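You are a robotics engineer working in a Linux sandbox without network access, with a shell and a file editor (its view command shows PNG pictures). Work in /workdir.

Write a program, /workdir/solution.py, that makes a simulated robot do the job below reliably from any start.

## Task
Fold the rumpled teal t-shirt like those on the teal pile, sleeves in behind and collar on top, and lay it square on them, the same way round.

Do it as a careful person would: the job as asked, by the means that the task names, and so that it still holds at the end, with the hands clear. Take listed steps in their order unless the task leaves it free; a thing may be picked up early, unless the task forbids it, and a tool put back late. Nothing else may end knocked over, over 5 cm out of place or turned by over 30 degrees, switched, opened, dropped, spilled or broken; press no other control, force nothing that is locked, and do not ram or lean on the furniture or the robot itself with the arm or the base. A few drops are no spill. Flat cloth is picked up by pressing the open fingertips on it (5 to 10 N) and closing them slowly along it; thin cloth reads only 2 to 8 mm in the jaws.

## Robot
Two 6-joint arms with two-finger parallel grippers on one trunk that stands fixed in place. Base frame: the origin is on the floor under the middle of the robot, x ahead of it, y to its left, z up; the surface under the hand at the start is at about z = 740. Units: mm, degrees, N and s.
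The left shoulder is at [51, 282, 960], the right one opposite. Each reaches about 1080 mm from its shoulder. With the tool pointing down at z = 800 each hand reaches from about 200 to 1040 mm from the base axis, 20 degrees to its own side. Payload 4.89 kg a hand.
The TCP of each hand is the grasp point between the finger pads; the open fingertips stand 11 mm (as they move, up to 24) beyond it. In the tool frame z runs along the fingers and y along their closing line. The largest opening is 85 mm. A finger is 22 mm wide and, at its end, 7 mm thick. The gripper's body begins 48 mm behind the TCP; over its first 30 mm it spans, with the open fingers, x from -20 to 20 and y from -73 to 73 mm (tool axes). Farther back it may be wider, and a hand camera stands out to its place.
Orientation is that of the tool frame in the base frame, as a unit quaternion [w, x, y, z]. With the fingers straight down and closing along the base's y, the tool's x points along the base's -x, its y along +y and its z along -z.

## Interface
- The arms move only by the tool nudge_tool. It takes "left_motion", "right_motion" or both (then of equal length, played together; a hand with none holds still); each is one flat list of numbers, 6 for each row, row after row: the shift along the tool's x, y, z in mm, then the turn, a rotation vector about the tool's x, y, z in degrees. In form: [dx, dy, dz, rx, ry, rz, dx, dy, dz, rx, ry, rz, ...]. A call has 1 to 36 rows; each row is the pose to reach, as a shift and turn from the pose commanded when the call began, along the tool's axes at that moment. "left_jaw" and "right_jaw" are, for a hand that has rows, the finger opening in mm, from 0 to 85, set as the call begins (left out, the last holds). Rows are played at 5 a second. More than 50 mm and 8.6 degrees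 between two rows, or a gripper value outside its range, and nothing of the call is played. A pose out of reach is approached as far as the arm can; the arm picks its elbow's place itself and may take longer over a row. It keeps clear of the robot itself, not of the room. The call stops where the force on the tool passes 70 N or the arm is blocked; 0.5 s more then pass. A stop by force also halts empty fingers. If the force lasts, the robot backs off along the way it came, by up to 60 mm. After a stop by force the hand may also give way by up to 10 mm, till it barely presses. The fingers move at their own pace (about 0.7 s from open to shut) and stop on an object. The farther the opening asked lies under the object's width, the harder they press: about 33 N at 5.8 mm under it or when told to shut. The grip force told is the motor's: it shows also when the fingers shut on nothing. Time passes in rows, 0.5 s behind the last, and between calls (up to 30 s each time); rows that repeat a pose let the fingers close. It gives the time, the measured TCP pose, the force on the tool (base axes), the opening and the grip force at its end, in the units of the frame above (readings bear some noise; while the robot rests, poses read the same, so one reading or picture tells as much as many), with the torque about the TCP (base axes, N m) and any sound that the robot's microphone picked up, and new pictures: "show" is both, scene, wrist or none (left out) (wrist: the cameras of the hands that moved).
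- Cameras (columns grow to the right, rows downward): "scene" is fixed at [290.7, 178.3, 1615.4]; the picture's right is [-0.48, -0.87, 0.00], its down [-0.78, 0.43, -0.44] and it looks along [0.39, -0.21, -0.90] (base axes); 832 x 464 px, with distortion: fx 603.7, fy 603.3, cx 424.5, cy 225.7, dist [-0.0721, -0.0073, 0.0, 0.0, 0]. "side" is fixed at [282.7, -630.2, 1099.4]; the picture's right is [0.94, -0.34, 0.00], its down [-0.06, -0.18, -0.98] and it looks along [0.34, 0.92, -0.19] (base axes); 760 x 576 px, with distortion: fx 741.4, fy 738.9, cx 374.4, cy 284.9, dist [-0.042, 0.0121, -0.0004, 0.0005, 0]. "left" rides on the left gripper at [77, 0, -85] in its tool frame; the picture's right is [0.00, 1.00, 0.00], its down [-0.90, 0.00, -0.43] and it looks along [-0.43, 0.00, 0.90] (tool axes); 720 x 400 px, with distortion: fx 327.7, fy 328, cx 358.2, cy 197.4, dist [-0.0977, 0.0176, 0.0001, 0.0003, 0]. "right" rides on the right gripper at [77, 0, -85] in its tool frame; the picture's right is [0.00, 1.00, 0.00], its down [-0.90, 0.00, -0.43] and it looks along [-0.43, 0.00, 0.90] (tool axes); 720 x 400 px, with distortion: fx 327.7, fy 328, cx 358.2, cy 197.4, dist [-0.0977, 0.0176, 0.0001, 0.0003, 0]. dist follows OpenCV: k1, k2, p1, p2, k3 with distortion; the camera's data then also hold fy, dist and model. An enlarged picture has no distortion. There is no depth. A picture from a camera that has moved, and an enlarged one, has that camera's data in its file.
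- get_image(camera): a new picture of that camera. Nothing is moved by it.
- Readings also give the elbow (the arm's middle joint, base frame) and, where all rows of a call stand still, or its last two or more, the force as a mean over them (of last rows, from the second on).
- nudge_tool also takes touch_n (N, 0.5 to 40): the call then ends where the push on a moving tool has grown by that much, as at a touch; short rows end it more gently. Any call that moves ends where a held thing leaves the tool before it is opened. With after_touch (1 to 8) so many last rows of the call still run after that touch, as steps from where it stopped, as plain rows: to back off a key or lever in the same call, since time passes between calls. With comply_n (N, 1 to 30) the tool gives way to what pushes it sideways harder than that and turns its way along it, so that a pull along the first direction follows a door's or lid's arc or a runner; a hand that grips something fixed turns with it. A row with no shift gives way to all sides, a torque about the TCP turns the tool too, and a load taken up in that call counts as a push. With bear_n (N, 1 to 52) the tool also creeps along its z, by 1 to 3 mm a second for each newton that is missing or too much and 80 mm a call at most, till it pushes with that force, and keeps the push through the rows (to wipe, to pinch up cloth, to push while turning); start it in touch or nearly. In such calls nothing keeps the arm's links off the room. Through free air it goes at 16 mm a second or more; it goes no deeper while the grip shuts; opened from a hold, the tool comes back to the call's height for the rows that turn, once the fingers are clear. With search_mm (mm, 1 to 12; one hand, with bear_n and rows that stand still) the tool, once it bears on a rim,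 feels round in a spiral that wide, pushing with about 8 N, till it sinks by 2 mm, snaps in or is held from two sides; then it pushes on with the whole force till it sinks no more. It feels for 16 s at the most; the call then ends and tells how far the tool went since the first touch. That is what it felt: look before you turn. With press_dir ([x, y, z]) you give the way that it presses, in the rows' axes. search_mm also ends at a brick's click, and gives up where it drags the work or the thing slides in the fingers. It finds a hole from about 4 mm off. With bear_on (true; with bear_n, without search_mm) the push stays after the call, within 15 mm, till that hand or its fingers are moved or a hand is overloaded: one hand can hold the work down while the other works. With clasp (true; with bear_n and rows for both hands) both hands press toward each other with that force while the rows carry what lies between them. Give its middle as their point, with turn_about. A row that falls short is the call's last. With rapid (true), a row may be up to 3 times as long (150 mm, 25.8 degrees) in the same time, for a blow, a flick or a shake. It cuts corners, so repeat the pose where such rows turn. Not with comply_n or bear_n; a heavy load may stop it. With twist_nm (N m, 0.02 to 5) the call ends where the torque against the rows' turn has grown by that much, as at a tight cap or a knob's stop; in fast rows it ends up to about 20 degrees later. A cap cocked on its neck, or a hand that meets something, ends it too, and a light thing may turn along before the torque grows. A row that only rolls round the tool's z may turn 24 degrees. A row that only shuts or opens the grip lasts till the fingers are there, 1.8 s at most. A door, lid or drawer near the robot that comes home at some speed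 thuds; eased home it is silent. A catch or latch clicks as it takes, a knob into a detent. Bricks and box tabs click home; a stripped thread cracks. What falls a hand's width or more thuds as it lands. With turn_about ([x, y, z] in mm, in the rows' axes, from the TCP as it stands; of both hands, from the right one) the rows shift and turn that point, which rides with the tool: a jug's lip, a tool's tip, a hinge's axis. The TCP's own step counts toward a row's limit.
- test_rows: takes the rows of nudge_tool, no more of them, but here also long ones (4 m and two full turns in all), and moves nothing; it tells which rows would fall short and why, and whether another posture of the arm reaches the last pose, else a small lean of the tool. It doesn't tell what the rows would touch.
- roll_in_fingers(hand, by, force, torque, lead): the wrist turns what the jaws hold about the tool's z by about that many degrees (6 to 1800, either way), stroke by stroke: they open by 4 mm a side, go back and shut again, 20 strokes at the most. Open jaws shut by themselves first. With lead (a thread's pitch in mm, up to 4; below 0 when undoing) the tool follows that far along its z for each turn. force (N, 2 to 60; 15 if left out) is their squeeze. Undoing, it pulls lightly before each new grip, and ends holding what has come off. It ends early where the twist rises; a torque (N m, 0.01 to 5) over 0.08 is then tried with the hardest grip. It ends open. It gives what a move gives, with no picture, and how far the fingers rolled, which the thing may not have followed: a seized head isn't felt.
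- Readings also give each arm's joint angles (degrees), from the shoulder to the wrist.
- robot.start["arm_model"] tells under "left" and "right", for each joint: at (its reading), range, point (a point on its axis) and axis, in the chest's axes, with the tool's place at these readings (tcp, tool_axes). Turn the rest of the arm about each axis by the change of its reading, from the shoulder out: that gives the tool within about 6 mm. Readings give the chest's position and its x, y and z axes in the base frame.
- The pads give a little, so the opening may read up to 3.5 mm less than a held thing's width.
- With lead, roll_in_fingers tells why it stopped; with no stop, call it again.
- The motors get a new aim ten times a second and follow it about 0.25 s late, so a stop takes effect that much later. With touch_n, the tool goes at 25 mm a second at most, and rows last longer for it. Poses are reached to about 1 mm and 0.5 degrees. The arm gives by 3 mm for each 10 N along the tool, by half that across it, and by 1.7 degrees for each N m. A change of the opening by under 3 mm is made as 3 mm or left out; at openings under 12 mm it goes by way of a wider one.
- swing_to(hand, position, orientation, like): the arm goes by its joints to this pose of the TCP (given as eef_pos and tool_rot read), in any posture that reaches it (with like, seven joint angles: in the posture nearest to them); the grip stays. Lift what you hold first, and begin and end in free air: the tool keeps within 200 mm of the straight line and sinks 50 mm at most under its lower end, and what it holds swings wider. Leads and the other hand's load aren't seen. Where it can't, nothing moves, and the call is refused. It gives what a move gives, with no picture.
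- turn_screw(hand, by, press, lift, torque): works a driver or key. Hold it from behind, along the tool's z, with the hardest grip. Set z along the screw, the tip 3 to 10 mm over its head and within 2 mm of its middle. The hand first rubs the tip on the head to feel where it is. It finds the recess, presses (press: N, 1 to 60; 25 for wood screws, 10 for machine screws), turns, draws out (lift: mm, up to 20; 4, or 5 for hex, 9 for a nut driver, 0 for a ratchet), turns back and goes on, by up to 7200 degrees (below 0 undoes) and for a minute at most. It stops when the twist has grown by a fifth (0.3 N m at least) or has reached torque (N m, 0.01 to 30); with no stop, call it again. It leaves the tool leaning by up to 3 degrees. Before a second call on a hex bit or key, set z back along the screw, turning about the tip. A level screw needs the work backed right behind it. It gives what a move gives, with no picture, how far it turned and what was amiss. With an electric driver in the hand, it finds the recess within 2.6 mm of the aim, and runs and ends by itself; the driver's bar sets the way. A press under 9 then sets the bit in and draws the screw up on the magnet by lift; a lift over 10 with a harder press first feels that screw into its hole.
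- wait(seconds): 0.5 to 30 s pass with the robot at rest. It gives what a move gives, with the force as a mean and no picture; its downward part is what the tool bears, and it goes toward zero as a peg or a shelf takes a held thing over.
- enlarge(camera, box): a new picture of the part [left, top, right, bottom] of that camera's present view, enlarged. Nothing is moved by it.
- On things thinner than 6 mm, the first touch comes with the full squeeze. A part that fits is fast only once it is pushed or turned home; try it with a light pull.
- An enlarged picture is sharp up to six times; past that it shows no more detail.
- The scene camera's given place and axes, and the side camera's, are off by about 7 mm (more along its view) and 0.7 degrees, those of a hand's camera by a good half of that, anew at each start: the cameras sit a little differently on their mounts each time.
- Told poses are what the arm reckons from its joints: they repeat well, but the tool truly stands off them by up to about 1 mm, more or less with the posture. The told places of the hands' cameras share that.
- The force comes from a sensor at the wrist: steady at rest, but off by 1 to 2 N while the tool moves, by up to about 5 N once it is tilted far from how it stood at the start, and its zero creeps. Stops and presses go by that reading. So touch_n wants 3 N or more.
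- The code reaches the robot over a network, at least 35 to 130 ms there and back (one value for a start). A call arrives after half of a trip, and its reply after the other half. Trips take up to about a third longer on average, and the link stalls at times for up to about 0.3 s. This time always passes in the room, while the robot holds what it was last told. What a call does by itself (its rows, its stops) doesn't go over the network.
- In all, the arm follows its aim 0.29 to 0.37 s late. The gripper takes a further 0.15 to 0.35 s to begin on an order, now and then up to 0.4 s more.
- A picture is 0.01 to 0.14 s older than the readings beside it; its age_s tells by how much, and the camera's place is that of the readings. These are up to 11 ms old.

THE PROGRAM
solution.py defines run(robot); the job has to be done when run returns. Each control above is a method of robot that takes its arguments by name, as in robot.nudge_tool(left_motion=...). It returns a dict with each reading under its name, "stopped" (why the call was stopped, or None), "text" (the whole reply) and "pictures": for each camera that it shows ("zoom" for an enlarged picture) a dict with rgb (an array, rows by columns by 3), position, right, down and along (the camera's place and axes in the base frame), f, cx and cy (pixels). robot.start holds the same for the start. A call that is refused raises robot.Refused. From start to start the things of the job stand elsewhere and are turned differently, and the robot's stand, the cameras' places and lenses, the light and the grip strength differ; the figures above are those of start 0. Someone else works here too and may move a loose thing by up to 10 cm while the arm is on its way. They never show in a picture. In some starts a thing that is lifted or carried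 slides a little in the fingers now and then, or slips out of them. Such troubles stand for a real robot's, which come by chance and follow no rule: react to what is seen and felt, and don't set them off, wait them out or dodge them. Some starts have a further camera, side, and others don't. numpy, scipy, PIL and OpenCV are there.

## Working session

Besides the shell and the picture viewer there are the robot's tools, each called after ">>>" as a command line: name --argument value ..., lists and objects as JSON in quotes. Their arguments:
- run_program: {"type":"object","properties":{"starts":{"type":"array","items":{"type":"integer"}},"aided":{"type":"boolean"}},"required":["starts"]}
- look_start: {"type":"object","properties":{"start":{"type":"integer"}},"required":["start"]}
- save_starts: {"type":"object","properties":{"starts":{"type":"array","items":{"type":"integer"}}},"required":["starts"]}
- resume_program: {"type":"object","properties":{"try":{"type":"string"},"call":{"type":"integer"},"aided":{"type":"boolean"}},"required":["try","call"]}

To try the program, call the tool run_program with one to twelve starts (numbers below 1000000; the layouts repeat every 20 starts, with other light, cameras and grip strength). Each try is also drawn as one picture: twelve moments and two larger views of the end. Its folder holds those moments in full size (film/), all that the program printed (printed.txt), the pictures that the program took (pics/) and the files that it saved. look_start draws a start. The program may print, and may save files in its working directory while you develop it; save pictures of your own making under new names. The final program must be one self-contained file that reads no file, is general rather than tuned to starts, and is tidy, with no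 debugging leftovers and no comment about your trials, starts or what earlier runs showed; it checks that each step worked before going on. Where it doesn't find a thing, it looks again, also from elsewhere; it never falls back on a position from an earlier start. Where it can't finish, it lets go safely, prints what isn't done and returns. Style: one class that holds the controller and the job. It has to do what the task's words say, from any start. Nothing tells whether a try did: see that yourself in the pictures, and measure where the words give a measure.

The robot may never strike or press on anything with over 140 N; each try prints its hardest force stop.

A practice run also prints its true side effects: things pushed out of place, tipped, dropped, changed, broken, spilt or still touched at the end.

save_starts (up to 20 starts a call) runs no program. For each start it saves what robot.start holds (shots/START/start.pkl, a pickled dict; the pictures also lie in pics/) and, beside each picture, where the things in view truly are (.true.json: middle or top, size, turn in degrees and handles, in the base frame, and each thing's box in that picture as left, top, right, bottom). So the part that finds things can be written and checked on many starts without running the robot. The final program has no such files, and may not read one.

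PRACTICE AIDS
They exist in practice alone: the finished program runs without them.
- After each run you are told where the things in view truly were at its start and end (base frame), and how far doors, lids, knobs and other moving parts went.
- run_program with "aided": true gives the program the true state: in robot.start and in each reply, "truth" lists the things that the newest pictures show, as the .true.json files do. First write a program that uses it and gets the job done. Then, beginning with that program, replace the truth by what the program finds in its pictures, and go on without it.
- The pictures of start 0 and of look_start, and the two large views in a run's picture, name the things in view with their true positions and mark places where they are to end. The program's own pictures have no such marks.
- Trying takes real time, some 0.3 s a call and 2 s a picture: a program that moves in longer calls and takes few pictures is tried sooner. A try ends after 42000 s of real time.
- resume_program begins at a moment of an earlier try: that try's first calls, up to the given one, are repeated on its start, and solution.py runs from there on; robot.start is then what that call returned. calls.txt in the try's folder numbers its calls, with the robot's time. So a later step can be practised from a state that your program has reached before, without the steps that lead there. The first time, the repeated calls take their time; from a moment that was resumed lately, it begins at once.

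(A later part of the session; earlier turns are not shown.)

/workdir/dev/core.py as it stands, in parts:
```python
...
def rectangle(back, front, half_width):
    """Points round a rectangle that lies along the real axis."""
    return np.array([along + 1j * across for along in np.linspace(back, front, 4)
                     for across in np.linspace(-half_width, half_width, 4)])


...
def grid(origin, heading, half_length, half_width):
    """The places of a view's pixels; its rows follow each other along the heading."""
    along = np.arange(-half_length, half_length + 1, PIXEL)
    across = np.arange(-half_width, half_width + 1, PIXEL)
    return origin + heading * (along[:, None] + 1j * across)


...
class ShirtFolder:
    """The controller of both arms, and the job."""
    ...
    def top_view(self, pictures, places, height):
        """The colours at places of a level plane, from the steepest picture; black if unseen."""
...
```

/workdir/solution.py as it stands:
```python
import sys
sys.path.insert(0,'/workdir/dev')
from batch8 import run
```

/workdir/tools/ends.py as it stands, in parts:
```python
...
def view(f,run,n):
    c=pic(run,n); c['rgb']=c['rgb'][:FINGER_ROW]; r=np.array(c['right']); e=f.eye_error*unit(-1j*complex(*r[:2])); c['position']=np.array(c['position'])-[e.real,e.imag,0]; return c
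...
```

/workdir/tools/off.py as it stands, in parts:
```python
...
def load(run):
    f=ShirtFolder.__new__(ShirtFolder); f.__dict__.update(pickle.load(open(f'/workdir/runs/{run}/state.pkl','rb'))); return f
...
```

```bash
cd /workdir; sed -n 800,1161p dev/core.py
```

```text
            span += step
            self.move(stage_at(span), speed=130)
            if self.tension() - slack > 3:
                return span - min((self.tension() - slack - 3) * 4, step)
        return span

    def lay(self, origin, heading, way, span):
        """Takes both hands along a way; at its end they come nearer together."""
        self.move(*self.abreast(origin, heading, way[:-1], span), *self.abreast(origin, heading, way[-1:], min(span, 440)),
                  speed=350, ramp=0.2)

    def lay_out(self):
        """With both hands holding, lays the shirt out and takes the corners at its lower end.
        Where that end is the shoulders, returns the shirt's points and its lettering's frame."""
        older, newer = self.holders()
        reaches = [(hand, along + 220j * SIDE[hand], height) for hand in HANDS for along, height in (LONG_LAY[-1], (60, 0))]
        origin, heading = self.plan(rectangle(-60, 420, 265), reaches, np.arange(-30, 31, 10))
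        self.shirt = origin + 200 * heading
        start = max(LONG_LAY[0][0], (330 - origin.real) / heading.real)
        span = self.pull_taut(lambda span: self.abreast(origin, heading, [(start, LONG_LAY[0][1])], span)[0], 50)
        crosswise, self.crosswise = self.crosswise, False
        by_hem = span < HEM_SPAN and not crosswise
        way = begun_at(LONG_LAY, start) if by_hem else [(max(along, start), height) for along, height in LAY]
        self.lay(origin, heading, way, span)
        if by_hem:
            return self.study_end(*self.turn_face_up(origin, heading, way, span))
        dropped = self.stop_of(older)[0]
        self.release(older)
        points, tip = self.see_end(older, origin + max(70, start + 120) * heading, -heading)
        hem = None if crosswise else self.find_hem(points, origin + 210 * heading, -heading)
        local = (tip - origin) / heading
        if local.real > 230:
            return None
        if hem:
            self.release(newer)
            return self.take_corners(hem, HEM_INSET)
        if local.imag * SIDE[newer] > 60:
            self.release(newer)
            return self.take_corners({newer: tip, older: dropped})
        return self.take_second(older, tip)

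    def turn_face_up(self, origin, heading, way, span):
        """Lays the shirt the other way if its back is on top, and lets go; returns where its
        end lies and in which direction."""
        end, direction = origin + heading * way[0][0], -heading
        if self.lies_face_down(end + 210 * heading):
            way = [(way[0][0] + way[-1][0] - along, height) for along, height in way]
            self.move(*self.abreast(origin, heading, way[:1], span), speed=400, ramp=0.6, rest=3)
            self.check_grip(*HANDS)
            end, direction = np.mean([self.stop_of(hand)[0] for hand in HANDS]), heading
            self.lay(origin, heading, begun_at(way, ((end - origin) / heading).real), span)
        self.release(*HANDS)
        return end, direction

    def study_end(self, end, direction):
        """The shirt's points and its lettering's frame if the shoulders lie at the laid end;
        else takes the corners that lie there."""
        points, frame = self.measure_shirt(end - 150 * direction, direction, direction)
        if frame:
            return points, *frame
        tip = points[(points / direction).real.argmax()]
        hem = self.find_hem(points, end - 370 * direction, direction)
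        return self.take_corners(hem, HEM_INSET) if hem else self.take_first(tip)

    def spread(self):
        """Works on the shirt until its shoulders lie flat; returns its points and its lettering's frame."""
        for _ in range(16):
            if self.reading['t'] > LAST_STEP:
                break
            try:
                shirt = (self.take_heap, self.take_tail, self.lay_out)[len(self.holders())]()
                if shirt:
                    return shirt
            except RuntimeError as trouble:
                self.note(trouble)
                self.shirt = self.work_middle
                empty = [hand for hand in HANDS if hand not in self.holders()]
                if self.setbacks % 3 == 0:
                    self.let_go()
                elif empty:
                    self.release(*empty)
        raise RuntimeError('the shirt did not open out')

    # -------------------------------------------------------------- the pile

    def side_way(self):
        """The way that lays the side folds, as (shift from the pile's middle, height, lag of the
        hand at the fold end, lean of the hand at the collar end and of that hand). Shifts and leans
        count away and, in their imaginary part, toward the collar. The one hand lags, since the
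        stiff fold hangs out ahead of its leaning fingers."""
        half = self.pile_width / 2
        return ((-125 + 22j, 515, 45, -35 + 5j, 45), (-40 + 22j, 455, 45, -15 + 5j, 45),
                (half - 58 + 22j, 370, 68, 12, 45), (half - 26 + 22j, 325, 50, 20, 45),
                (half - 26 + 22j, 240, 35, 20, 45), (10 + 9j, 135, 15, 30, 40 + 7j), (17 - half, 42, 0, 35, 35 + 10j))

    def side_grips(self, length):
        """Where the hands hold the line of a side fold, in the frame of the half-folded shirt.
        The grip toward the collar has to take in the hem, which lies underneath."""
        across = 1j * self.work_side * (self.pile_width / 2 - 3)
        overhang = np.clip(2 * length - self.collar - HEM_HOLD, self.collar - FOLDED_HEM_HOLD, 125)
        return {self.eye: length / 2 - overhang + across, OTHER[self.eye]: 28 - length / 2 + across}

    def side_stages(self, grips, facings, short):
        """The stages of the side folds; all but the last stay short by some distance."""
        way = self.side_way()
        near, far = self.eye, OTHER[self.eye]
        span = abs(grips[near] - grips[far])

        def on_table(vector):
            return vector.real * self.away + vector.imag * self.pile_heading

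        stages = []
        for index, (shift, height, lag, *leans) in enumerate(way):
            place = self.pile + on_table(shift + 1j * grips[near].real - short * (index < len(way) - 1))
            places = place, place - on_table(complex(lag, np.sqrt(span ** 2 - lag ** 2)))
            # Hands that hold close together keep their wrists apart.
            leans[1] += 1j * max(WRIST_ROOM - span, 0) / 4 * (leans[1].imag > 0)
            stages.append({hand: (place, self.pile_top + height, facings[hand], on_table(lean))
                           for hand, place, lean in zip((near, far), places, leans)})
        return stages

    def shortfall(self, grips):
        """By how much the hands stay short of the way that lays the side folds."""
        for short in range(0, 400, 5):
            stages = self.side_stages(grips, dict.fromkeys(HANDS, 1), short)[:-1]
            if all(self.distance(hand, *stage[hand][:2]) < SIDE_REACH for stage in stages for hand in HANDS):
                return short
        raise RuntimeError('the pile is out of reach')

    def slide_needed(self):
        short = self.shortfall(self.side_grips(self.pile_length))
        return short if short > EASY_SHORTFALL else 0

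    def slide_pile(self, distance):
        """Pushes the pile by the open fingers, away from the free table or, below 0, toward it."""
        hand = self.eye
        facing = np.sign(distance) * self.away
        lean, contact = (15 * self.away, 14) if distance > 0 else (40 * self.away, 24)
        touching = self.pile - 6 * self.pile_heading - facing * (self.pile_width / 2 + contact)
        low = 8 + self.tip_depth(85, lean)

        def stop(ahead, height):
            return {hand: (touching + ahead * facing, height, facing, lean)}

        # Behind the pile there may be a wall; before it, the hand keeps off the shirt on top.
        start = 45 if distance < 0 else -26
        self.move({**stop(start, 260), OTHER[hand]: self.parking(OTHER[hand])}, stop(start, self.pile_top + 70), jaws={hand: 85})
        self.move(stop(-26, self.pile_top + 45), stop(-26, low), speed=100, touch_n=12)
        self.move(stop(abs(distance), low), speed=90, ramp=0.2)
        self.pile += distance * self.away
        # Fingers that the pile has pried apart end the first move early, as they spring back.
        self.try_to(self.move, stop(abs(distance) - 25, low + 10), stop(abs(distance) - 25, 200))
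        self.move(stop(abs(distance) - 25, 260))

    def bring_pile_near(self):
        """Draws the pile toward the free table, if both hands cannot reach over it."""
        for _ in range(3):
            self.find_pile_again()
            slide = self.slide_needed()
            if not slide:
                return
            self.pile_home = self.pile_home or self.pile
            self.slide_pile(-slide)
        raise RuntimeError('the pile does not come within reach')

    def see_stack(self):
        """A view of the pile with the shirt on it: its places, its mask and the print."""
        places = grid(self.pile, self.pile_heading, 260, 260)
        cloth, ink = self.cloth_and_ink(self.top_view(self.look(self.pile, self.away), places, self.pile_top + 22))
        found = patches(morph(cloth, cv2.MORPH_OPEN, 8), 40000)
        if not found:
            raise RuntimeError('the pile is not seen')
        return places, found[0], ink

    def put_pile_back(self):
        """Pushes the pile back to where it stood."""
        for _ in range(3):
            if self.pile_home is None:
                return
            self.slide_pile(((self.pile_home - self.pile) / self.away).real)
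            places, stack, _ = self.see_stack()
            astray = np.median(((places[stack] - self.pile) / self.away).real)
            if abs(astray) < 25:
                self.pile_home = None
            else:
                self.pile += astray * self.away
        if self.pile_home:
            raise RuntimeError('the pile is not back in its place')

    # --------------------------------------------------------------- folding

    @staticmethod
    def shoulder_grip(points, side):
        """A place far out on a shoulder, in the lettering's frame, at which it lies flat."""
        across = np.arange(*SHOULDER_GRIP, 4)
        edge = np.array([points.real[abs(points.imag - side * line) < 3].max(initial=0) for line in across])
        misfit = abs(edge - np.interp(across, *np.transpose(SHOULDER_LINE)))
        best = np.where(misfit > 60, np.inf, misfit - 0.4 * across).argmin()
        if misfit[best] > 60:
            raise RuntimeError('a shoulder does not lie flat')
        return complex(edge[best] - 19, side * across[best])

    @staticmethod
    def half_fold_way(length):
        """The way that lays the hem and then the chest over it, as (along, height, lean)."""
        fold, chest = -length / 2, length - GRIP_TO_COLLAR
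        end, hem = fold + chest, fold + GRIP_TO_HEM - chest - 20
        return ((hem + 40, GRIP_TO_HEM + 45), (hem - 90, GRIP_TO_HEM - 40), (fold - 35, chest + 25),
                (fold - 10, chest - 15, 10), (end - 40, 105, 25), (end - 8, 65, 25), (end, 34, 20))

    def fold_in_half(self, points, lettering, heading):
        """Lifts the shirt by its shoulders and lays the chest over the hem; returns its frame."""
        sense = 1 if heading.real > 0 else -1
        grips = {hand: self.shoulder_grip((points - lettering) / heading, sense * SIDE[hand]) for hand in HANDS}
        self.pinch({hand: (lettering + heading * grip, sense * heading) for hand, grip in grips.items()})
        self.check_grip(*HANDS)
        length = self.pile_length
        way, side_grips = self.half_fold_way(length), self.side_grips(length)
        reaches = [(hand, along + 190j * sense * SIDE[hand], height) for hand in HANDS for along, height, *_ in way[1:]]
        reaches += [(hand, grip + behind, 0) for hand, grip in side_grips.items() for behind in (0, -CAMERA_ROOM)]
        slide = self.slide_needed()
        angles = np.arange(35, 86 if slide > LONG_SLIDE else 76, 10) if sense > 0 else np.arange(95, 146, 10)
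        cloth = np.r_[rectangle(-length / 2, length / 2 - 50, 225), rectangle(0, length / 2, 90)]
        origin, heading = self.plan(cloth, reaches, -self.work_side * angles, slide)
        self.shirt = origin
        middle = origin + 0.5j * heading * sum(grip.imag for grip in grips.values())
        span = self.pull_taut(lambda span: self.abreast(middle, heading, way[:1], span, sense)[0], 30) - 15
        self.move(*self.abreast(middle, heading, way, span, sense), speed=250, ramp=0.4)
        self.release(*HANDS)
        return origin, heading

    def see_chest(self, near, heading):
        """The points of the half-folded shirt, and its lettering's frame."""
        points, frame = self.measure_shirt(near, heading, 1j * heading)
        if not frame:
            raise RuntimeError('the print does not lie flat')
        return points, *frame

    def fold_to_length(self, points, lettering, heading):
        """Folds the shirt in half till it is as long as the pile, with its collar spread out;
        returns its lettering's frame and its length."""
        for slack in (0, 8):
            points, lettering, heading = self.see_chest(*self.fold_in_half(points, lettering, heading))
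            local = (points - lettering) / heading
            fold = np.median([local.real[abs(local.imag - across) < 3].min(initial=0) for across in range(-120, 121, 20)])
            tips = [local.real[abs(local.imag - across) < 40].max(initial=0) for across in (-70, 70)]
            self.collar = np.clip(tips, *COLLAR).mean()
            length = self.collar - fold
            if self.collar > SPREAD_COLLAR - 2 * slack and -22 - slack < length - self.pile_length < 26 + slack:
                return lettering, heading, length
        raise RuntimeError('the half fold has the wrong length')

    def fold_onto_pile(self, middle, heading, length):
        """Lifts the half-folded shirt along one side fold and lays it on the pile, sides under."""
        grips = self.side_grips(length)
        self.pinch({hand: (middle + heading * grip, heading) for hand, grip in grips.items()}, opening=80)
        if self.reading[self.eye + '_grip_width'] < FOUR_PLIES:
            self.release(self.eye, opening=80)
            grips[self.eye] -= 35
            self.pinch({self.eye: (middle + heading * grips[self.eye], heading)}, opening=80)
        self.check_grip(*HANDS)
        facings = {hand: self.stop_of(hand)[2] / heading * self.pile_heading for hand in HANDS}
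        stages = self.side_stages(grips, facings, self.shortfall(grips))
        self.move(*self.hoist(stages[0]), speed=400, ramp=0.6, rest=2)
        self.check_grip(*HANDS)
        self.move(*stages[1:], speed=250, ramp=0.4)
        self.check_grip(*HANDS)
        self.release(*HANDS, opening=35)

    def pat_flat(self):
        """Presses lightly on the laid shirt where its folds and the grips leave it puffed up."""
        hand = self.eye
        for along, across in PATS:
            place = self.pile + along * self.pile_heading + across * self.away
            lean = 25 * self.away * (across > 0)
            if lean and self.overreach(hand, place, 0) > 0:
                continue
            above, near, low = ({hand: (place, self.pile_top + height, self.away, lean)} for height in (150, 100, 22))
            self.move({**above, OTHER[hand]: self.parking(OTHER[hand])}, near, jaws={hand: 60})
            self.move(low, speed=25, touch_n=10)
            self.move(above)

    def inspect(self):
        """The flaws of the shirt on the pile, each as a share of what a neat fold allows."""
        places, stack, ink = self.see_stack()
        lettering, heading, score = self.match_print(places, ink)
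        offset = (lettering - self.pile) / self.pile_heading + self.collar - self.pile_length / 2
        bulges = []
        for quarter, allowed in enumerate(BULGES):
            cloth = np.rot90(stack, quarter)
            edge = PIXEL * cloth.argmax(0)[cloth.any(0)]
            bulges.append((np.median(edge) - edge.min()) / allowed)
        return {'its print is creased or hidden': (1 - score) / 0.09,
                'it lies off the middle': max(abs(offset.real) / 27, abs(offset.imag) / 17),
                'it lies askew': abs(np.angle(heading / self.pile_heading, deg=True)) / 4.6,
                'it overhangs the pile': self.off_pile(places[stack]).max() / 22,
                'a part sticks out': max(bulges)}

    # --------------------------------------------------------------- the job

    def note(self, trouble):
        self.setbacks += 1
        print('Setback:', trouble)

    def let_go(self):
        """Lays whatever the hands hold on the free table and opens them."""
        holding = self.holders()
        for hand in HANDS:
            if hand not in holding:
                self.release(hand)
                self.move({hand: self.parking(hand)})
        if holding:
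            self.shirt = self.work_middle + (self.pile - (self.pile_home or self.pile)) / 2
            span = min(self.held_span(), 220) if len(holding) == 2 else 0
            stages = self.abreast(self.shirt, 1, ((60, 720), (60, 450), (-100, 130)), span)
            self.move(*({hand: stage[hand] for hand in holding} for stage in stages), speed=400, ramp=0.2)
            self.release(*holding)

    def try_to(self, step, *arguments):
        """Does a step whose failure must not hold up the next."""
        try:
            step(*arguments)
        except RuntimeError as trouble:
            self.note(trouble)

    def attempt(self, on_pile):
        """One go at the whole fold; returns what is amiss with the shirt on the pile."""
        if self.shirt is None:
            self.survey()
        else:
            self.unfold(on_pile)
        lettering, heading, length = self.fold_to_length(*self.spread())
        self.bring_pile_near()
        if self.pile_home:
            _, lettering, heading = self.see_chest(lettering, heading)
        self.fold_onto_pile(lettering + heading * (self.collar - length / 2), heading, length)
        self.try_to(self.pat_flat)
        return [flaw for flaw, share in self.inspect().items() if share > 1]

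    def do_job(self):
        on_pile = False
        for _ in range(5):
            try:
                faults, on_pile = self.attempt(on_pile), True
            except RuntimeError as trouble:
                self.note(trouble)
                faults, on_pile = [str(trouble)], False
                self.try_to(self.let_go)
            if self.holders():
                self.try_to(self.release, *HANDS)
            self.try_to(self.put_pile_back)
            if not faults or self.reading['t'] > LAST_ATTEMPT:
                break
            print('Beginning again:', '; '.join(faults))
        self.try_to(self.move, {hand: self.parking(hand) for hand in HANDS})
        if self.pile_home:
            faults.append('the pile is not back in its place')
        print('Not done: ' + '; '.join(faults) if faults else 'The shirt lies folded on the pile.')


def run(robot):
    ShirtFolder(robot).do_job()
```

```bash
cd /workdir; cat dev/batch9.py | head -40; cat tools/m3.py | head -40; timeout 500 python3 tools/m3.py batch9 2 0 2>&1 | tail -30
```

```text
from wrap import *
VAR={k:{} for k in range(20)}
class F(Logged):
    goes=0
    def inspect(s):
        o=super().inspect(); s.goes+=1
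        return dict(o,again=9) if s.goes==1 else o
import sys,os; sys.path.insert(0,'/workdir/dev'); os.makedirs('/tmp/mk',exist_ok=True); os.chdir('/tmp/mk')
import importlib,mockrun,wrap; B=importlib.import_module(sys.argv[1])
from mock import Mock
class Sp(wrap.Spy):
    def __getattr__(s,n): return getattr(s.r,n) if n in('P','E','draw','d','stage') else super().__getattr__(n)
    def __setattr__(s,n,v): setattr(s.r,n,v) if n in('stage','taut','on') else object.__setattr__(s,n,v)
    def snap(s,*c): pass
class G(mockrun.F,B.F):
    def note(s,t): B.F.note(s,t)
for k in map(int,sys.argv[2:]):
    m=Mock(k); G.V=dict(B.VAR[k]); f=G(Sp(m,1e9)); f.story=[]; f.times=[]; f.plans=[]; f.flip=True; f.lat=0; f.n=0; m.stage='survey'
    f.do_job(); print(k,*f.story,round(m.d['t']),{' '.join(a):b for a,b in m.warn.items() if b[0]>5 and a[0]!='survey'})
Beginning again: again
The shirt lies folded on the pile.
2 heap tail T780 T718 hem T499 down half T386 L360/244 pile w7.0/7.0 flaws0.3/0.5/0.0/-0.2/0.3 frompile tail T780 T717 hem T499 down half T386 L360/244 pile w7.0/7.0 flaws0.3/0.5/0.0/-0.2/0.3 324 {'end left near': (18, -127, -99, 61, -60, -859, 420)}
Beginning again: again
The shirt lies folded on the pile.
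0 heap tail T780 T718 hem T499 down half T386 L360/244 pile w7.0/7.0 flaws0.3/0.5/0.1/-0.1/0.3 frompile tail T780 T718 hem T499 down half T387 L360/244 pile w7.0/7.0 flaws0.3/0.5/0.1/-0.1/0.3 338 {'half arms7-0': (10, -182, -500, 377, 177, -596, 377)}
```

```bash
cd /workdir; cp dev/core_b9a.py solution.py
```

```text
(no output)
```

>>> run_program --starts '[188,189,190,191,192,193,194,195,196,197,198,199]'

```text
start 188: the program ran to its end; ended at 205 s after 98 calls; force stops 0; side effects: none; picture: runs/015_start188/film.png
truly, at the start (base frame, mm): teal t-shirt middle [603.0, -21.0, 779.0], its own corners (two of the hem, then the upper outer ends) [[510.0, 73.0, 742.0], [570.0, 16.0, 742.0], [561.0, -77.0, 741.0], [585.0, 123.0, 741.0]], the middle of its top edge [708.0, -83.0, 742.0], 14% lying open; folded teal t-shirt middle [650.0, 386.0, 769.0], turned -89.0 degrees; folded teal t-shirt middle [656.0, 378.0, 749.0], turned -91.0 degrees; yellow cloth middle [528.0, -504.0, 762.0], its own corners [[473.0, -500.0, 741.0], [504.0, -613.0, 741.0], [477.0, -513.0, 794.0], [563.0, -360.0, 741.0]], 26% lying open
truly, at the end (base frame, mm): teal t-shirt middle [629.0, 380.0, 791.0], its own corners (two of the hem, then the upper outer ends) [[732.0, 347.0, 780.0], [735.0, 287.0, 791.0], [705.0, 425.0, 791.0], [679.0, 296.0, 780.0]], the middle of its top edge [810.0, 406.0, 781.0], 27% lying open; yellow cloth middle [528.0, -504.0, 762.0], its own corners [[473.0, -500.0, 741.0], [504.0, -613.0, 741.0], [477.0, -513.0, 794.0], [563.0, -360.0, 741.0]], 26% lying open
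The shirt lies folded on the pile.

start 189: the program ran to its end; ended at 204 s after 103 calls; force stops 0; side effects: none; picture: runs/015_start189/film.png
truly, at the start (base frame, mm): teal t-shirt middle [652.0, -17.0, 779.0], its own corners (two of the hem, then the upper outer ends) [[564.0, 82.0, 742.0], [621.0, 22.0, 742.0], [607.0, -70.0, 741.0], [641.0, 128.0, 741.0]], the middle of its top edge [753.0, -84.0, 742.0], 14% lying open; folded teal t-shirt middle [650.0, 386.0, 769.0], turned -89.0 degrees; folded teal t-shirt middle [656.0, 378.0, 749.0], turned -91.0 degrees; orange remover bottle middle [730.0, -470.0, 790.0], turned -90.0 degrees; yellow cloth middle [528.0, -504.0, 762.0], its own corners [[473.0, -500.0, 741.0], [504.0, -613.0, 741.0], [477.0, -513.0, 794.0], [563.0, -360.0, 741.0]], 26% lying open; green tape roll middle [662.0, -505.0, 749.0], turned -90.0 degrees
truly, at the end (base frame, mm): teal t-shirt middle [636.0, 379.0, 793.0], its own corners (two of the hem, then the upper outer ends) [[731.0, 333.0, 781.0], [706.0, 269.0, 784.0], [682.0, 413.0, 799.0], [692.0, 315.0, 780.0]], the middle of its top edge [809.0, 399.0, 781.0], 28% lying open; yellow cloth middle [528.0, -504.0, 762.0], its own corners [[473.0, -500.0, 741.0], [504.0, -613.0, 741.0], [477.0, -513.0, 794.0], [561.0, -359.0, 741.0]], 26% lying open
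The shirt lies folded on the pile.

start 190: the program ran to its end; ended at 206 s after 97 calls; force stops 0; side effects: none; picture: runs/015_start190/film.png
truly, at the start (base frame, mm): teal t-shirt middle [718.0, -35.0, 779.0], its own corners (two of the hem, then the upper outer ends) [[596.0, 17.0, 742.0], [673.0, -13.0, 742.0], [700.0, -102.0, 741.0], [646.0, 91.0, 741.0]], the middle of its top edge [838.0, -52.0, 742.0], 14% lying open; yellow cloth middle [678.0, -504.0, 762.0], its own corners [[623.0, -500.0, 741.0], [654.0, -613.0, 741.0], [627.0, -514.0, 794.0], [713.0, -360.0, 741.0]], 26% lying open; folded teal t-shirt middle [800.0, 386.0, 769.0], turned -89.0 degrees; folded teal t-shirt middle [806.0, 378.0, 749.0], turned -91.0 degrees
truly, at the end (base frame, mm): teal t-shirt middle [767.0, 377.0, 792.0], its own corners (two of the hem, then the upper outer ends) [[861.0, 357.0, 783.0], [823.0, 276.0, 785.0], [839.0, 409.0, 789.0], [814.0, 303.0, 782.0]], the middle of its top edge [954.0, 397.0, 781.0], 28% lying open
The shirt lies folded on the pile.

start 191: the program ran to its end; ended at 699 s after 331 calls; force stops 0; side effects: none; picture: runs/015_start191/film.png
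truly, at the start (base frame, mm): teal t-shirt middle [694.0, 240.0, 779.0], its own corners (two of the hem, then the upper outer ends) [[576.0, 300.0, 742.0], [651.0, 265.0, 742.0], [672.0, 174.0, 741.0], [632.0, 371.0, 741.0]], the middle of its top edge [813.0, 214.0, 742.0], 14% lying open; yellow cloth middle [628.0, -304.0, 762.0], its own corners [[573.0, -300.0, 741.0], [604.0, -413.0, 741.0], [577.0, -314.0, 794.0], [663.0, -160.0, 741.0]], 26% lying open; folded teal t-shirt middle [750.0, 586.0, 769.0], turned -89.0 degrees; folded teal t-shirt middle [756.0, 578.0, 749.0], turned -91.0 degrees; green tape roll middle [762.0, -305.0, 749.0], turned -90.0 degrees; orange remover bottle middle [830.0, -270.0, 790.0], turned -90.0 degrees; red dust blower middle [750.0, -395.0, 800.0], turned -90.0 degrees
truly, at the end (base frame, mm): teal t-shirt middle [715.0, 564.0, 794.0], its own corners (two of the hem, then the upper outer ends) [[809.0, 572.0, 788.0], [796.0, 460.0, 790.0], [760.0, 594.0, 796.0], [771.0, 506.0, 780.0]], the middle of its top edge [896.0, 602.0, 781.0], 28% lying open
Beginning again: its print is creased or hidden; a part sticks out
Beginning again: its print is creased or hidden; it lies askew
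Setback: stopped in row 2 (left hand): the held thing left the tool; the commanded pose is now the measured one
Not done: its print is creased or hidden; a part sticks out

start 192: the program ran to its end; ended at 368 s after 182 calls; force stops 0; side effects: none; picture: runs/015_start192/film.png
truly, at the start (base frame, mm): teal t-shirt middle [530.0, -482.0, 779.0], its own corners (two of the hem, then the upper outer ends) [[493.0, -354.0, 742.0], [518.0, -433.0, 742.0], [467.0, -511.0, 741.0], [582.0, -346.0, 741.0]], the middle of its top edge [592.0, -586.0, 742.0], 14% lying open
truly, at the end (base frame, mm): teal t-shirt middle [622.0, -378.0, 772.0], its own corners (two of the hem, then the upper outer ends) [[674.0, -408.0, 741.0], [713.0, -358.0, 742.0], [608.0, -433.0, 741.0], [617.0, -478.0, 752.0]], the middle of its top edge [491.0, -379.0, 760.0], 16% lying open; orange remover bottle middle [325.0, -919.0, 790.0], turned -135.0 degrees; green tape roll middle [253.0, -896.0, 749.0], turned -135.0 degrees; red dust blower middle [180.0, -951.0, 800.0], turned -135.0 degrees; blue spray bottle middle [234.0, -1011.0, 799.0], turned -135.0 degrees
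Setback: the free table is not within reach of both hands
Beginning again: the free table is not within reach of both hands
Setback: the free table is not within reach of both hands
Beginning again: the free table is not within reach of both hands
Setback: the free table is not within reach of both hands
Beginning again: the free table is not within reach of both hands
Setback: the free table is not within reach of both hands
Beginning again: the free table is not within reach of both hands
Setback: the shirt lies out of reach
Setback: the shirt lies out of reach
Setback: the left hand fell short
Setback: the shirt lies out of reach
Setback: the shirt lies out of reach
Setback: the left hand fell short
Setback: the left hand fell short
Setback: the left hand fell short
Setback: the left hand fell short
Setback: the shirt did not open out
Beginning again: the shirt did not open out
Not done: the shirt did not open out

start 193: the program ran to its end; ended at 234 s after 116 calls; force stops 0; side effects: none; picture: runs/015_start193/film.png
truly, at the start (base frame, mm): teal t-shirt middle [659.0, 101.0, 779.0], its own corners (two of the hem, then the upper outer ends) [[537.0, 151.0, 742.0], [614.0, 123.0, 742.0], [643.0, 34.0, 741.0], [586.0, 227.0, 741.0]], the middle of its top edge [780.0, 85.0, 742.0], 14% lying open; folded teal t-shirt middle [750.0, 486.0, 769.0], turned -89.0 degrees; folded teal t-shirt middle [756.0, 478.0, 749.0], turned -91.0 degrees; yellow cloth middle [628.0, -404.0, 762.0], its own corners [[573.0, -400.0, 741.0], [604.0, -513.0, 741.0], [577.0, -414.0, 794.0], [663.0, -260.0, 741.0]], 26% lying open
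truly, at the end (base frame, mm): teal t-shirt middle [736.0, 478.0, 792.0], its own corners (two of the hem, then the upper outer ends) [[874.0, 503.0, 781.0], [831.0, 406.0, 789.0], [810.0, 525.0, 792.0], [789.0, 414.0, 780.0]], the middle of its top edge [906.0, 486.0, 781.0], 27% lying open
The shirt lies folded on the pile.

start 194: the program ran to its end; ended at 251 s after 116 calls; force stops 0; side effects: none; picture: runs/015_start194/film.png
truly, at the start (base frame, mm): teal t-shirt middle [712.0, 30.0, 779.0], its own corners (two of the hem, then the upper outer ends) [[599.0, 99.0, 742.0], [670.0, 58.0, 742.0], [684.0, -34.0, 741.0], [659.0, 165.0, 741.0]], the middle of its top edge [828.0, -5.0, 742.0], 14% lying open; folded teal t-shirt middle [800.0, 436.0, 769.0], turned -89.0 degrees; folded teal t-shirt middle [806.0, 428.0, 749.0], turned -91.0 degrees
truly, at the end (base frame, mm): teal t-shirt middle [778.0, 419.0, 792.0], its own corners (two of the hem, then the upper outer ends) [[871.0, 382.0, 783.0], [850.0, 323.0, 785.0], [851.0, 467.0, 793.0], [843.0, 339.0, 780.0]], the middle of its top edge [962.0, 436.0, 781.0], 28% lying open
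The shirt lies folded on the pile.

start 195: the program ran to its end; ended at 498 s after 248 calls; force stops 0; side effects: none; picture: runs/015_start195/film.png
truly, at the start (base frame, mm): teal t-shirt middle [736.0, 55.0, 779.0], its own corners (two of the hem, then the upper outer ends) [[626.0, 129.0, 742.0], [696.0, 85.0, 742.0], [707.0, -7.0, 741.0], [689.0, 193.0, 741.0]], the middle of its top edge [851.0, 16.0, 742.0], 14% lying open; yellow cloth middle [678.0, -454.0, 762.0], its own corners [[623.0, -450.0, 741.0], [654.0, -563.0, 741.0], [627.0, -464.0, 794.0], [713.0, -310.0, 741.0]], 26% lying open
truly, at the end (base frame, mm): teal t-shirt middle [771.0, 411.0, 792.0], its own corners (two of the hem, then the upper outer ends) [[894.0, 409.0, 781.0], [806.0, 312.0, 784.0], [817.0, 441.0, 791.0], [820.0, 343.0, 780.0]], the middle of its top edge [960.0, 426.0, 781.0], 28% lying open
Beginning again: its print is creased or hidden
The shirt lies folded on the pile.

start 196: the program ran to its end; ended at 203 s after 96 calls; force stops 0; side effects: none; picture: runs/015_start196/film.png
truly, at the start (base frame, mm): teal t-shirt middle [631.0, 42.0, 779.0], its own corners (two of the hem, then the upper outer ends) [[500.0, 66.0, 742.0], [582.0, 54.0, 742.0], [628.0, -28.0, 741.0], [533.0, 149.0, 741.0]], the middle of its top edge [751.0, 51.0, 742.0], 14% lying open; folded teal t-shirt middle [700.0, 436.0, 769.0], turned -89.0 degrees; folded teal t-shirt middle [706.0, 428.0, 749.0], turned -91.0 degrees; yellow cloth middle [578.0, -454.0, 762.0], its own corners [[523.0, -450.0, 741.0], [554.0, -563.0, 741.0], [527.0, -464.0, 794.0], [613.0, -310.0, 741.0]], 26% lying open; orange remover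 bottle middle [780.0, -420.0, 790.0], turned -90.0 degrees
truly, at the end (base frame, mm): teal t-shirt middle [681.0, 425.0, 792.0], its own corners (two of the hem, then the upper outer ends) [[781.0, 427.0, 785.0], [794.0, 363.0, 790.0], [689.0, 317.0, 797.0], [756.0, 359.0, 780.0]], the middle of its top edge [866.0, 440.0, 784.0], 28% lying open; yellow cloth middle [578.0, -454.0, 762.0], its own corners [[523.0, -450.0, 741.0], [554.0, -563.0, 741.0], [527.0, -463.0, 794.0], [610.0, -309.0, 741.0]], 26% lying open
The shirt lies folded on the pile.

start 197: the program ran to its end; ended at 315 s after 150 calls; force stops 0; side effects: none; picture: runs/015_start197/film.png
truly, at the start (base frame, mm): teal t-shirt middle [741.0, 40.0, 779.0], its own corners (two of the hem, then the upper outer ends) [[612.0, 67.0, 742.0], [693.0, 53.0, 742.0], [737.0, -30.0, 741.0], [646.0, 150.0, 741.0]], the middle of its top edge [862.0, 46.0, 742.0], 14% lying open; folded teal t-shirt middle [750.0, 436.0, 769.0], turned -89.0 degrees; yellow cloth middle [628.0, -454.0, 762.0], its own corners [[573.0, -450.0, 741.0], [604.0, -563.0, 741.0], [577.0, -464.0, 794.0], [663.0, -310.0, 741.0]], 26% lying open; orange remover bottle middle [830.0, -420.0, 790.0], turned -90.0 degrees; folded teal t-shirt middle [756.0, 428.0, 749.0], turned -91.0 degrees; green tape roll middle [762.0, -455.0, 749.0], turned -90.0 degrees; red dust blower middle [750.0, -545.0, 800.0], turned -90.0 degrees; blue spray bottle middle [830.0, -550.0, 799.0], turned -90.0 degrees
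truly, at the end (base frame, mm): teal t-shirt middle [722.0, 429.0, 793.0], its own corners (two of the hem, then the upper outer ends) [[810.0, 412.0, 784.0], [785.0, 340.0, 789.0], [766.0, 443.0, 789.0], [775.0, 355.0, 780.0]], the middle of its top edge [912.0, 440.0, 781.0], 28% lying open
Setback: stopped in row 10 (right hand): the held thing left the tool; the commanded pose is now the measured one
The shirt lies folded on the pile.

start 198: the program ran to its end; ended at 205 s after 97 calls; force stops 0; side effects: none; picture: runs/015_start198/film.png
truly, at the start (base frame, mm): teal t-shirt middle [635.0, 30.0, 779.0], its own corners (two of the hem, then the upper outer ends) [[509.0, 70.0, 742.0], [588.0, 48.0, 742.0], [624.0, -38.0, 741.0], [551.0, 149.0, 741.0]], the middle of its top edge [756.0, 24.0, 742.0], 14% lying open; folded teal t-shirt middle [650.0, 386.0, 769.0], turned -89.0 degrees; folded teal t-shirt middle [656.0, 378.0, 749.0], turned -91.0 degrees; orange remover bottle middle [730.0, -470.0, 790.0], turned -90.0 degrees; green tape roll middle [662.0, -505.0, 749.0], turned -90.0 degrees; yellow cloth middle [528.0, -504.0, 762.0], its own corners [[473.0, -500.0, 741.0], [504.0, -613.0, 741.0], [477.0, -513.0, 794.0], [563.0, -360.0, 741.0]], 26% lying open; red dust blower middle [650.0, -595.0, 800.0], turned -90.0 degrees
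truly, at the end (base frame, mm): teal t-shirt middle [630.0, 371.0, 792.0], its own corners (two of the hem, then the upper outer ends) [[777.0, 425.0, 781.0], [699.0, 289.0, 794.0], [625.0, 263.0, 800.0], [679.0, 317.0, 780.0]], the middle of its top edge [805.0, 402.0, 785.0], 27% lying open; yellow cloth middle [528.0, -504.0, 762.0], its own corners [[473.0, -500.0, 741.0], [504.0, -613.0, 741.0], [477.0, -513.0, 794.0], [561.0, -359.0, 741.0]], 26% lying open
The shirt lies folded on the pile.

start 199: the program ran to its end; ended at 207 s after 99 calls; force stops 0; side effects: none; picture: runs/015_start199/film.png
truly, at the start (base frame, mm): teal t-shirt middle [624.0, -17.0, 779.0], its own corners (two of the hem, then the upper outer ends) [[495.0, 10.0, 742.0], [576.0, -4.0, 742.0], [620.0, -86.0, 741.0], [530.0, 93.0, 741.0]], the middle of its top edge [745.0, -11.0, 742.0], 14% lying open; folded teal t-shirt middle [650.0, 386.0, 769.0], turned -89.0 degrees; folded teal t-shirt middle [656.0, 378.0, 749.0], turned -91.0 degrees; yellow cloth middle [528.0, -504.0, 762.0], its own corners [[473.0, -500.0, 741.0], [504.0, -613.0, 741.0], [477.0, -513.0, 794.0], [563.0, -360.0, 741.0]], 26% lying open
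truly, at the end (base frame, mm): teal t-shirt middle [633.0, 371.0, 791.0], its own corners (two of the hem, then the upper outer ends) [[756.0, 397.0, 784.0], [717.0, 316.0, 794.0], [638.0, 256.0, 798.0], [701.0, 312.0, 780.0]], the middle of its top edge [817.0, 386.0, 785.0], 28% lying open; yellow cloth middle [528.0, -504.0, 762.0], its own corners [[473.0, -500.0, 741.0], [504.0, -613.0, 741.0], [477.0, -513.0, 794.0], [563.0, -360.0, 741.0]], 26% lying open
The shirt lies folded on the pile.
```

```bash
cd /workdir; ls runs/015_start188 runs/015_start188/film runs/015_start188/pics | head -100
```

```text
runs/015_start188:
calls.txt
film
film.png
pics
printed.txt
solution.py

runs/015_start188/film:
00_0s.png
01_17s.png
02_31s.png
03_51s.png
04_67s.png
05_80s.png
06_101s.png
07_114s.png
08_130s.png
09_155s.png
10_174s.png
11_205s.png

runs/015_start188/pics:
000_left.json
000_left.png
000_right.json
000_right.png
000_scene.json
000_scene.png
000_side.json
000_side.png
001_left.json
001_left.png
001_right.json
001_right.png
002_left.json
002_left.png
002_right.json
002_right.png
003_left.json
003_left.png
003_right.json
003_right.png
006_left.json
006_left.png
017_left.json
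017_left.png
020_left.json
020_left.png
022_left.json
022_left.png
024_left.json
024_left.png
033_right.json
033_right.png
034_right.json
034_right.png
051_left.json
051_left.png
052_left.json
052_left.png
068_right.json
068_right.png
071_left.json
071_left.png
071_right.json
071_right.png
081_scene.json
081_scene.png
087_left.json
087_left.png
101_left.json
101_left.png
103_left.json
103_left.png
124_left.json
124_left.png
```

View /workdir/runs/015_start188/film.png

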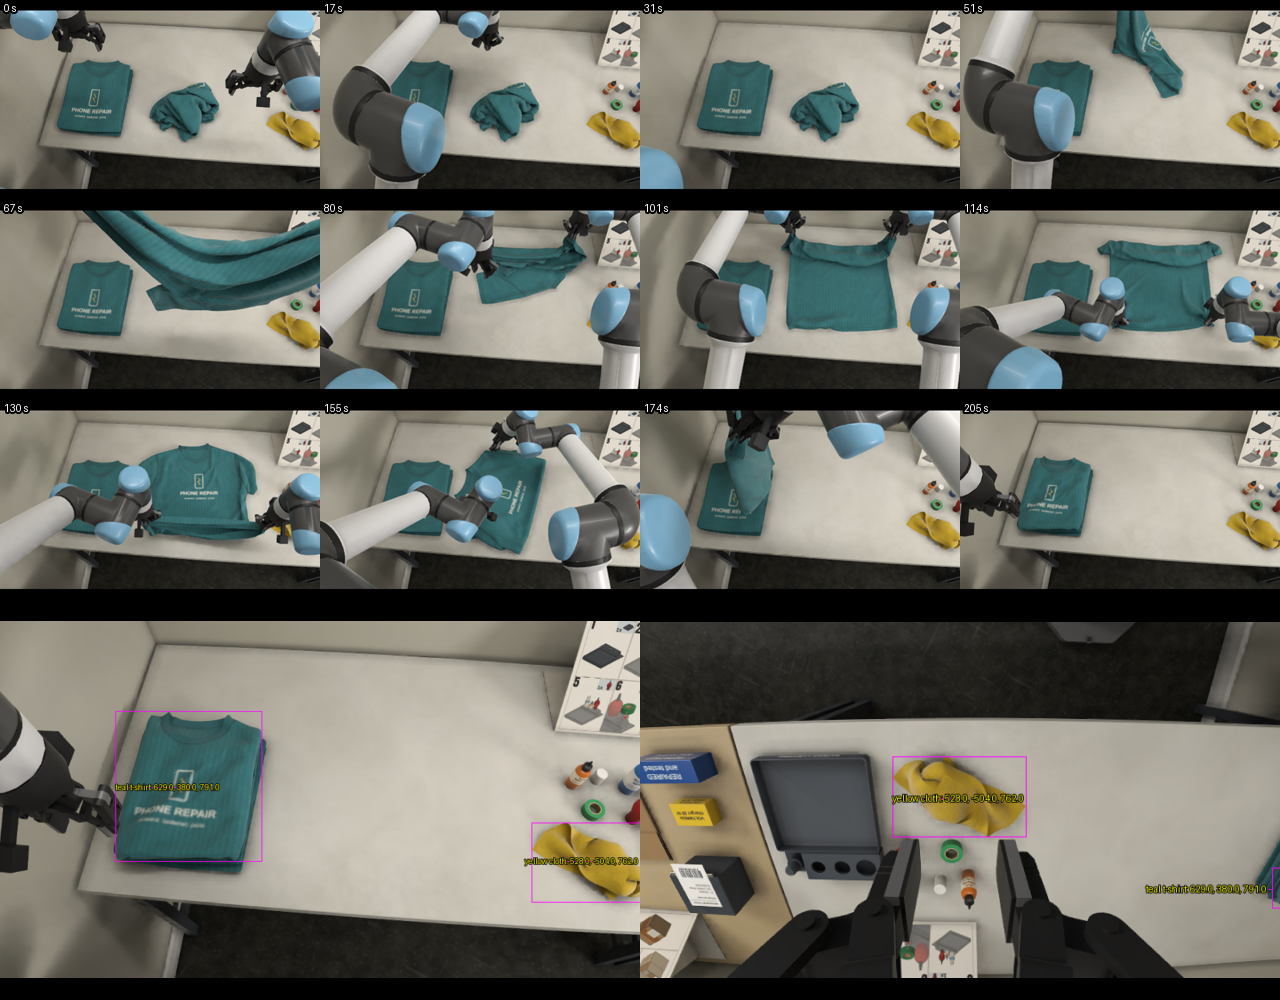

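```bash
cd /workdir; cat runs/015_start188/pics/124_left.json; echo; tail -8 runs/015_start188/calls.txt | cut -c1-200; cat tools/finals.py | head -50; ls tools
```

```text
{"position": [650.4, 245.5, 1362.3], "right": [-0.9998, -0.0187, -0.0026], "down": [-0.018, 0.9048, 0.4254], "along": [-0.0056, 0.4253, -0.905], "f": 327.7, "cx": 358.2, "cy": 197.4, "fy": 328.0, "dist": [-0.0977, 0.0176, 0.0001, 0.0003, 0], "model": "radial", "age_s": 0.044}
91 193.2 s nudge_tool
92 194.4 s nudge_tool
93 195.8 s nudge_tool
94 199.8 s nudge_tool
95 201.0 s nudge_tool
96 203.0 s nudge_tool
97 203.1 s get_image
98 205.3 s nudge_tool
import sys,re,glob,numpy as np
def C(s): return complex(s.strip('()'))
for d in sorted(sum((glob.glob('/workdir/runs/'+a) for a in sys.argv[1:]),[])):
    T=None; on=False; H=None
    for l in open(d+'/log.txt'):
        m=re.match(r'\[(\d+)\|(\d+)\|([\d.]+)\]\s*(.*)',l)
        if not m: continue
        t=m[4]; w=t.split()
        loc=lambda q,z=0:'%d,%d'%(lambda v:(round(v.real),round(v.imag)))((complex(*q[:2])-P)/E)+(',%d'%(q[2]-778) if z else '')
        if w[0]=='TRUTH':
            T=eval(t[t.index('{'):])
            if on and H and H[0][2]>1200 and T['centre'][2]>900:
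                print(d[23:],'  hang L',loc(H[0],1),'R',loc(H[1],1),'hem',*[loc(q,1) for q in T['own_corners'][:2]],'sl',*[loc(q,1) for q in T['own_corners'][2:]],'neck',loc(T['neck'],1),'mid',loc(T['centre'],1),'cor',*[loc(q,1) for q in T['corners']]); on=False
        elif w[:2]==['pile','seen']: P,E=(C(w[2]),np.exp(1j*np.radians(float(w[3]))))
        elif t.startswith('STORY w'): on=True
        elif t.startswith('half fold'): hf=w[5:]
        elif ' L[' in t: H=[eval(x) for x in re.findall(r'[LR](\[[^]]*\])',t)]
        elif w[0] in('OFFSET','LAY'): print(d[23:],w[0][0],w[1] if w[0]=='LAY' else '',' '.join(loc(q) for q in T['corners']),'neck',loc(T['neck']),'hem',*[loc(q) for q in T['own_corners'][:2]],'sl',*[loc(q) for q in T['own_corners'][2:]],'top',T.get('top_z'),*hf[:2])
back.py
boxes.py
close.py
colours.py
colours2.py
ed.py
ends.py
extent.py
finals.py
folds.py
geo.py
grips.py
halves.py
hang.py
hangs.py
hem.py
hems2.py
insp.py
lays.py
lg.py
m3.py
maps.py
off.py
profile.py
regrips.py
sheet.py
story.py
tails.py
taut.py
top.py
vs.py
```

```bash
cd /workdir; cat > tools/fin2.py <<'EOF'
"""Rectified last left-hand picture of each unaided try, with the pile's true box; and the end scene view."""
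import sys,glob,json,re,numpy as np,cv2
sys.path.insert(0,'/workdir/dev'); import core
PILE={**dict.fromkeys((0,5,7,8,9,18,19),650+386j),2:450+386j,4:550+386j,10:800+386j,14:800+436j,15:800+436j,16:700+436j,17:750+436j,13:750+486j,6:700+536j,3:750+586j,11:750+586j,1:600+736j,12:850-250j}
def pic(p):
    d=json.load(open(p[:-4]+'.json')); d['rgb']=cv2.imread(p)[:,:,::-1].copy(); 
    if 'scene' not in p and 'side' not in p: d['rgb']=d['rgb'][:core.FINGER_ROW]
    return d
F=core.ShirtFolder.__new__(core.ShirtFolder); F.table=740
def tile(p,P,h=60):
    core.PIXEL=1; pl=core.grid(P,1,240,200); core.PIXEL=2
    v=np.uint8(np.clip(F.top_view([pic(p)],pl,h)*1.3,0,255))[::-1,::-1].copy()
    cv2.rectangle(v,(200-143,240-186),(200+143,240+186),(255,255,0),1)
    cv2.rectangle(v,(200-168,240-211),(200+168,240+211),(255,80,80),1)
    return v
if __name__=='__main__':
    T=[]
    for d in sorted(sum((glob.glob('/workdir/runs/'+a+'*') for a in sys.argv[1:]),[])):
        s=int(re.search(r'start(\d+)',d)[1]); P=PILE[s%20]
        ps=sorted(glob.glob(d+'/pics/*_left.png'))
        v=tile(ps[-1],P); cv2.putText(v,str(s),(5,20),0,0.7,(255,0,0),2); T.append(v)
    while len(T)%4: T.append(T[0]*0)
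    cv2.imwrite('/workdir/view/a.png',np.vstack([np.hstack(T[i:i+4]) for i in range(0,len(T),4)])[:,:,::-1])
EOF
python3 tools/fin2.py 015
```

```text
(no output)
```

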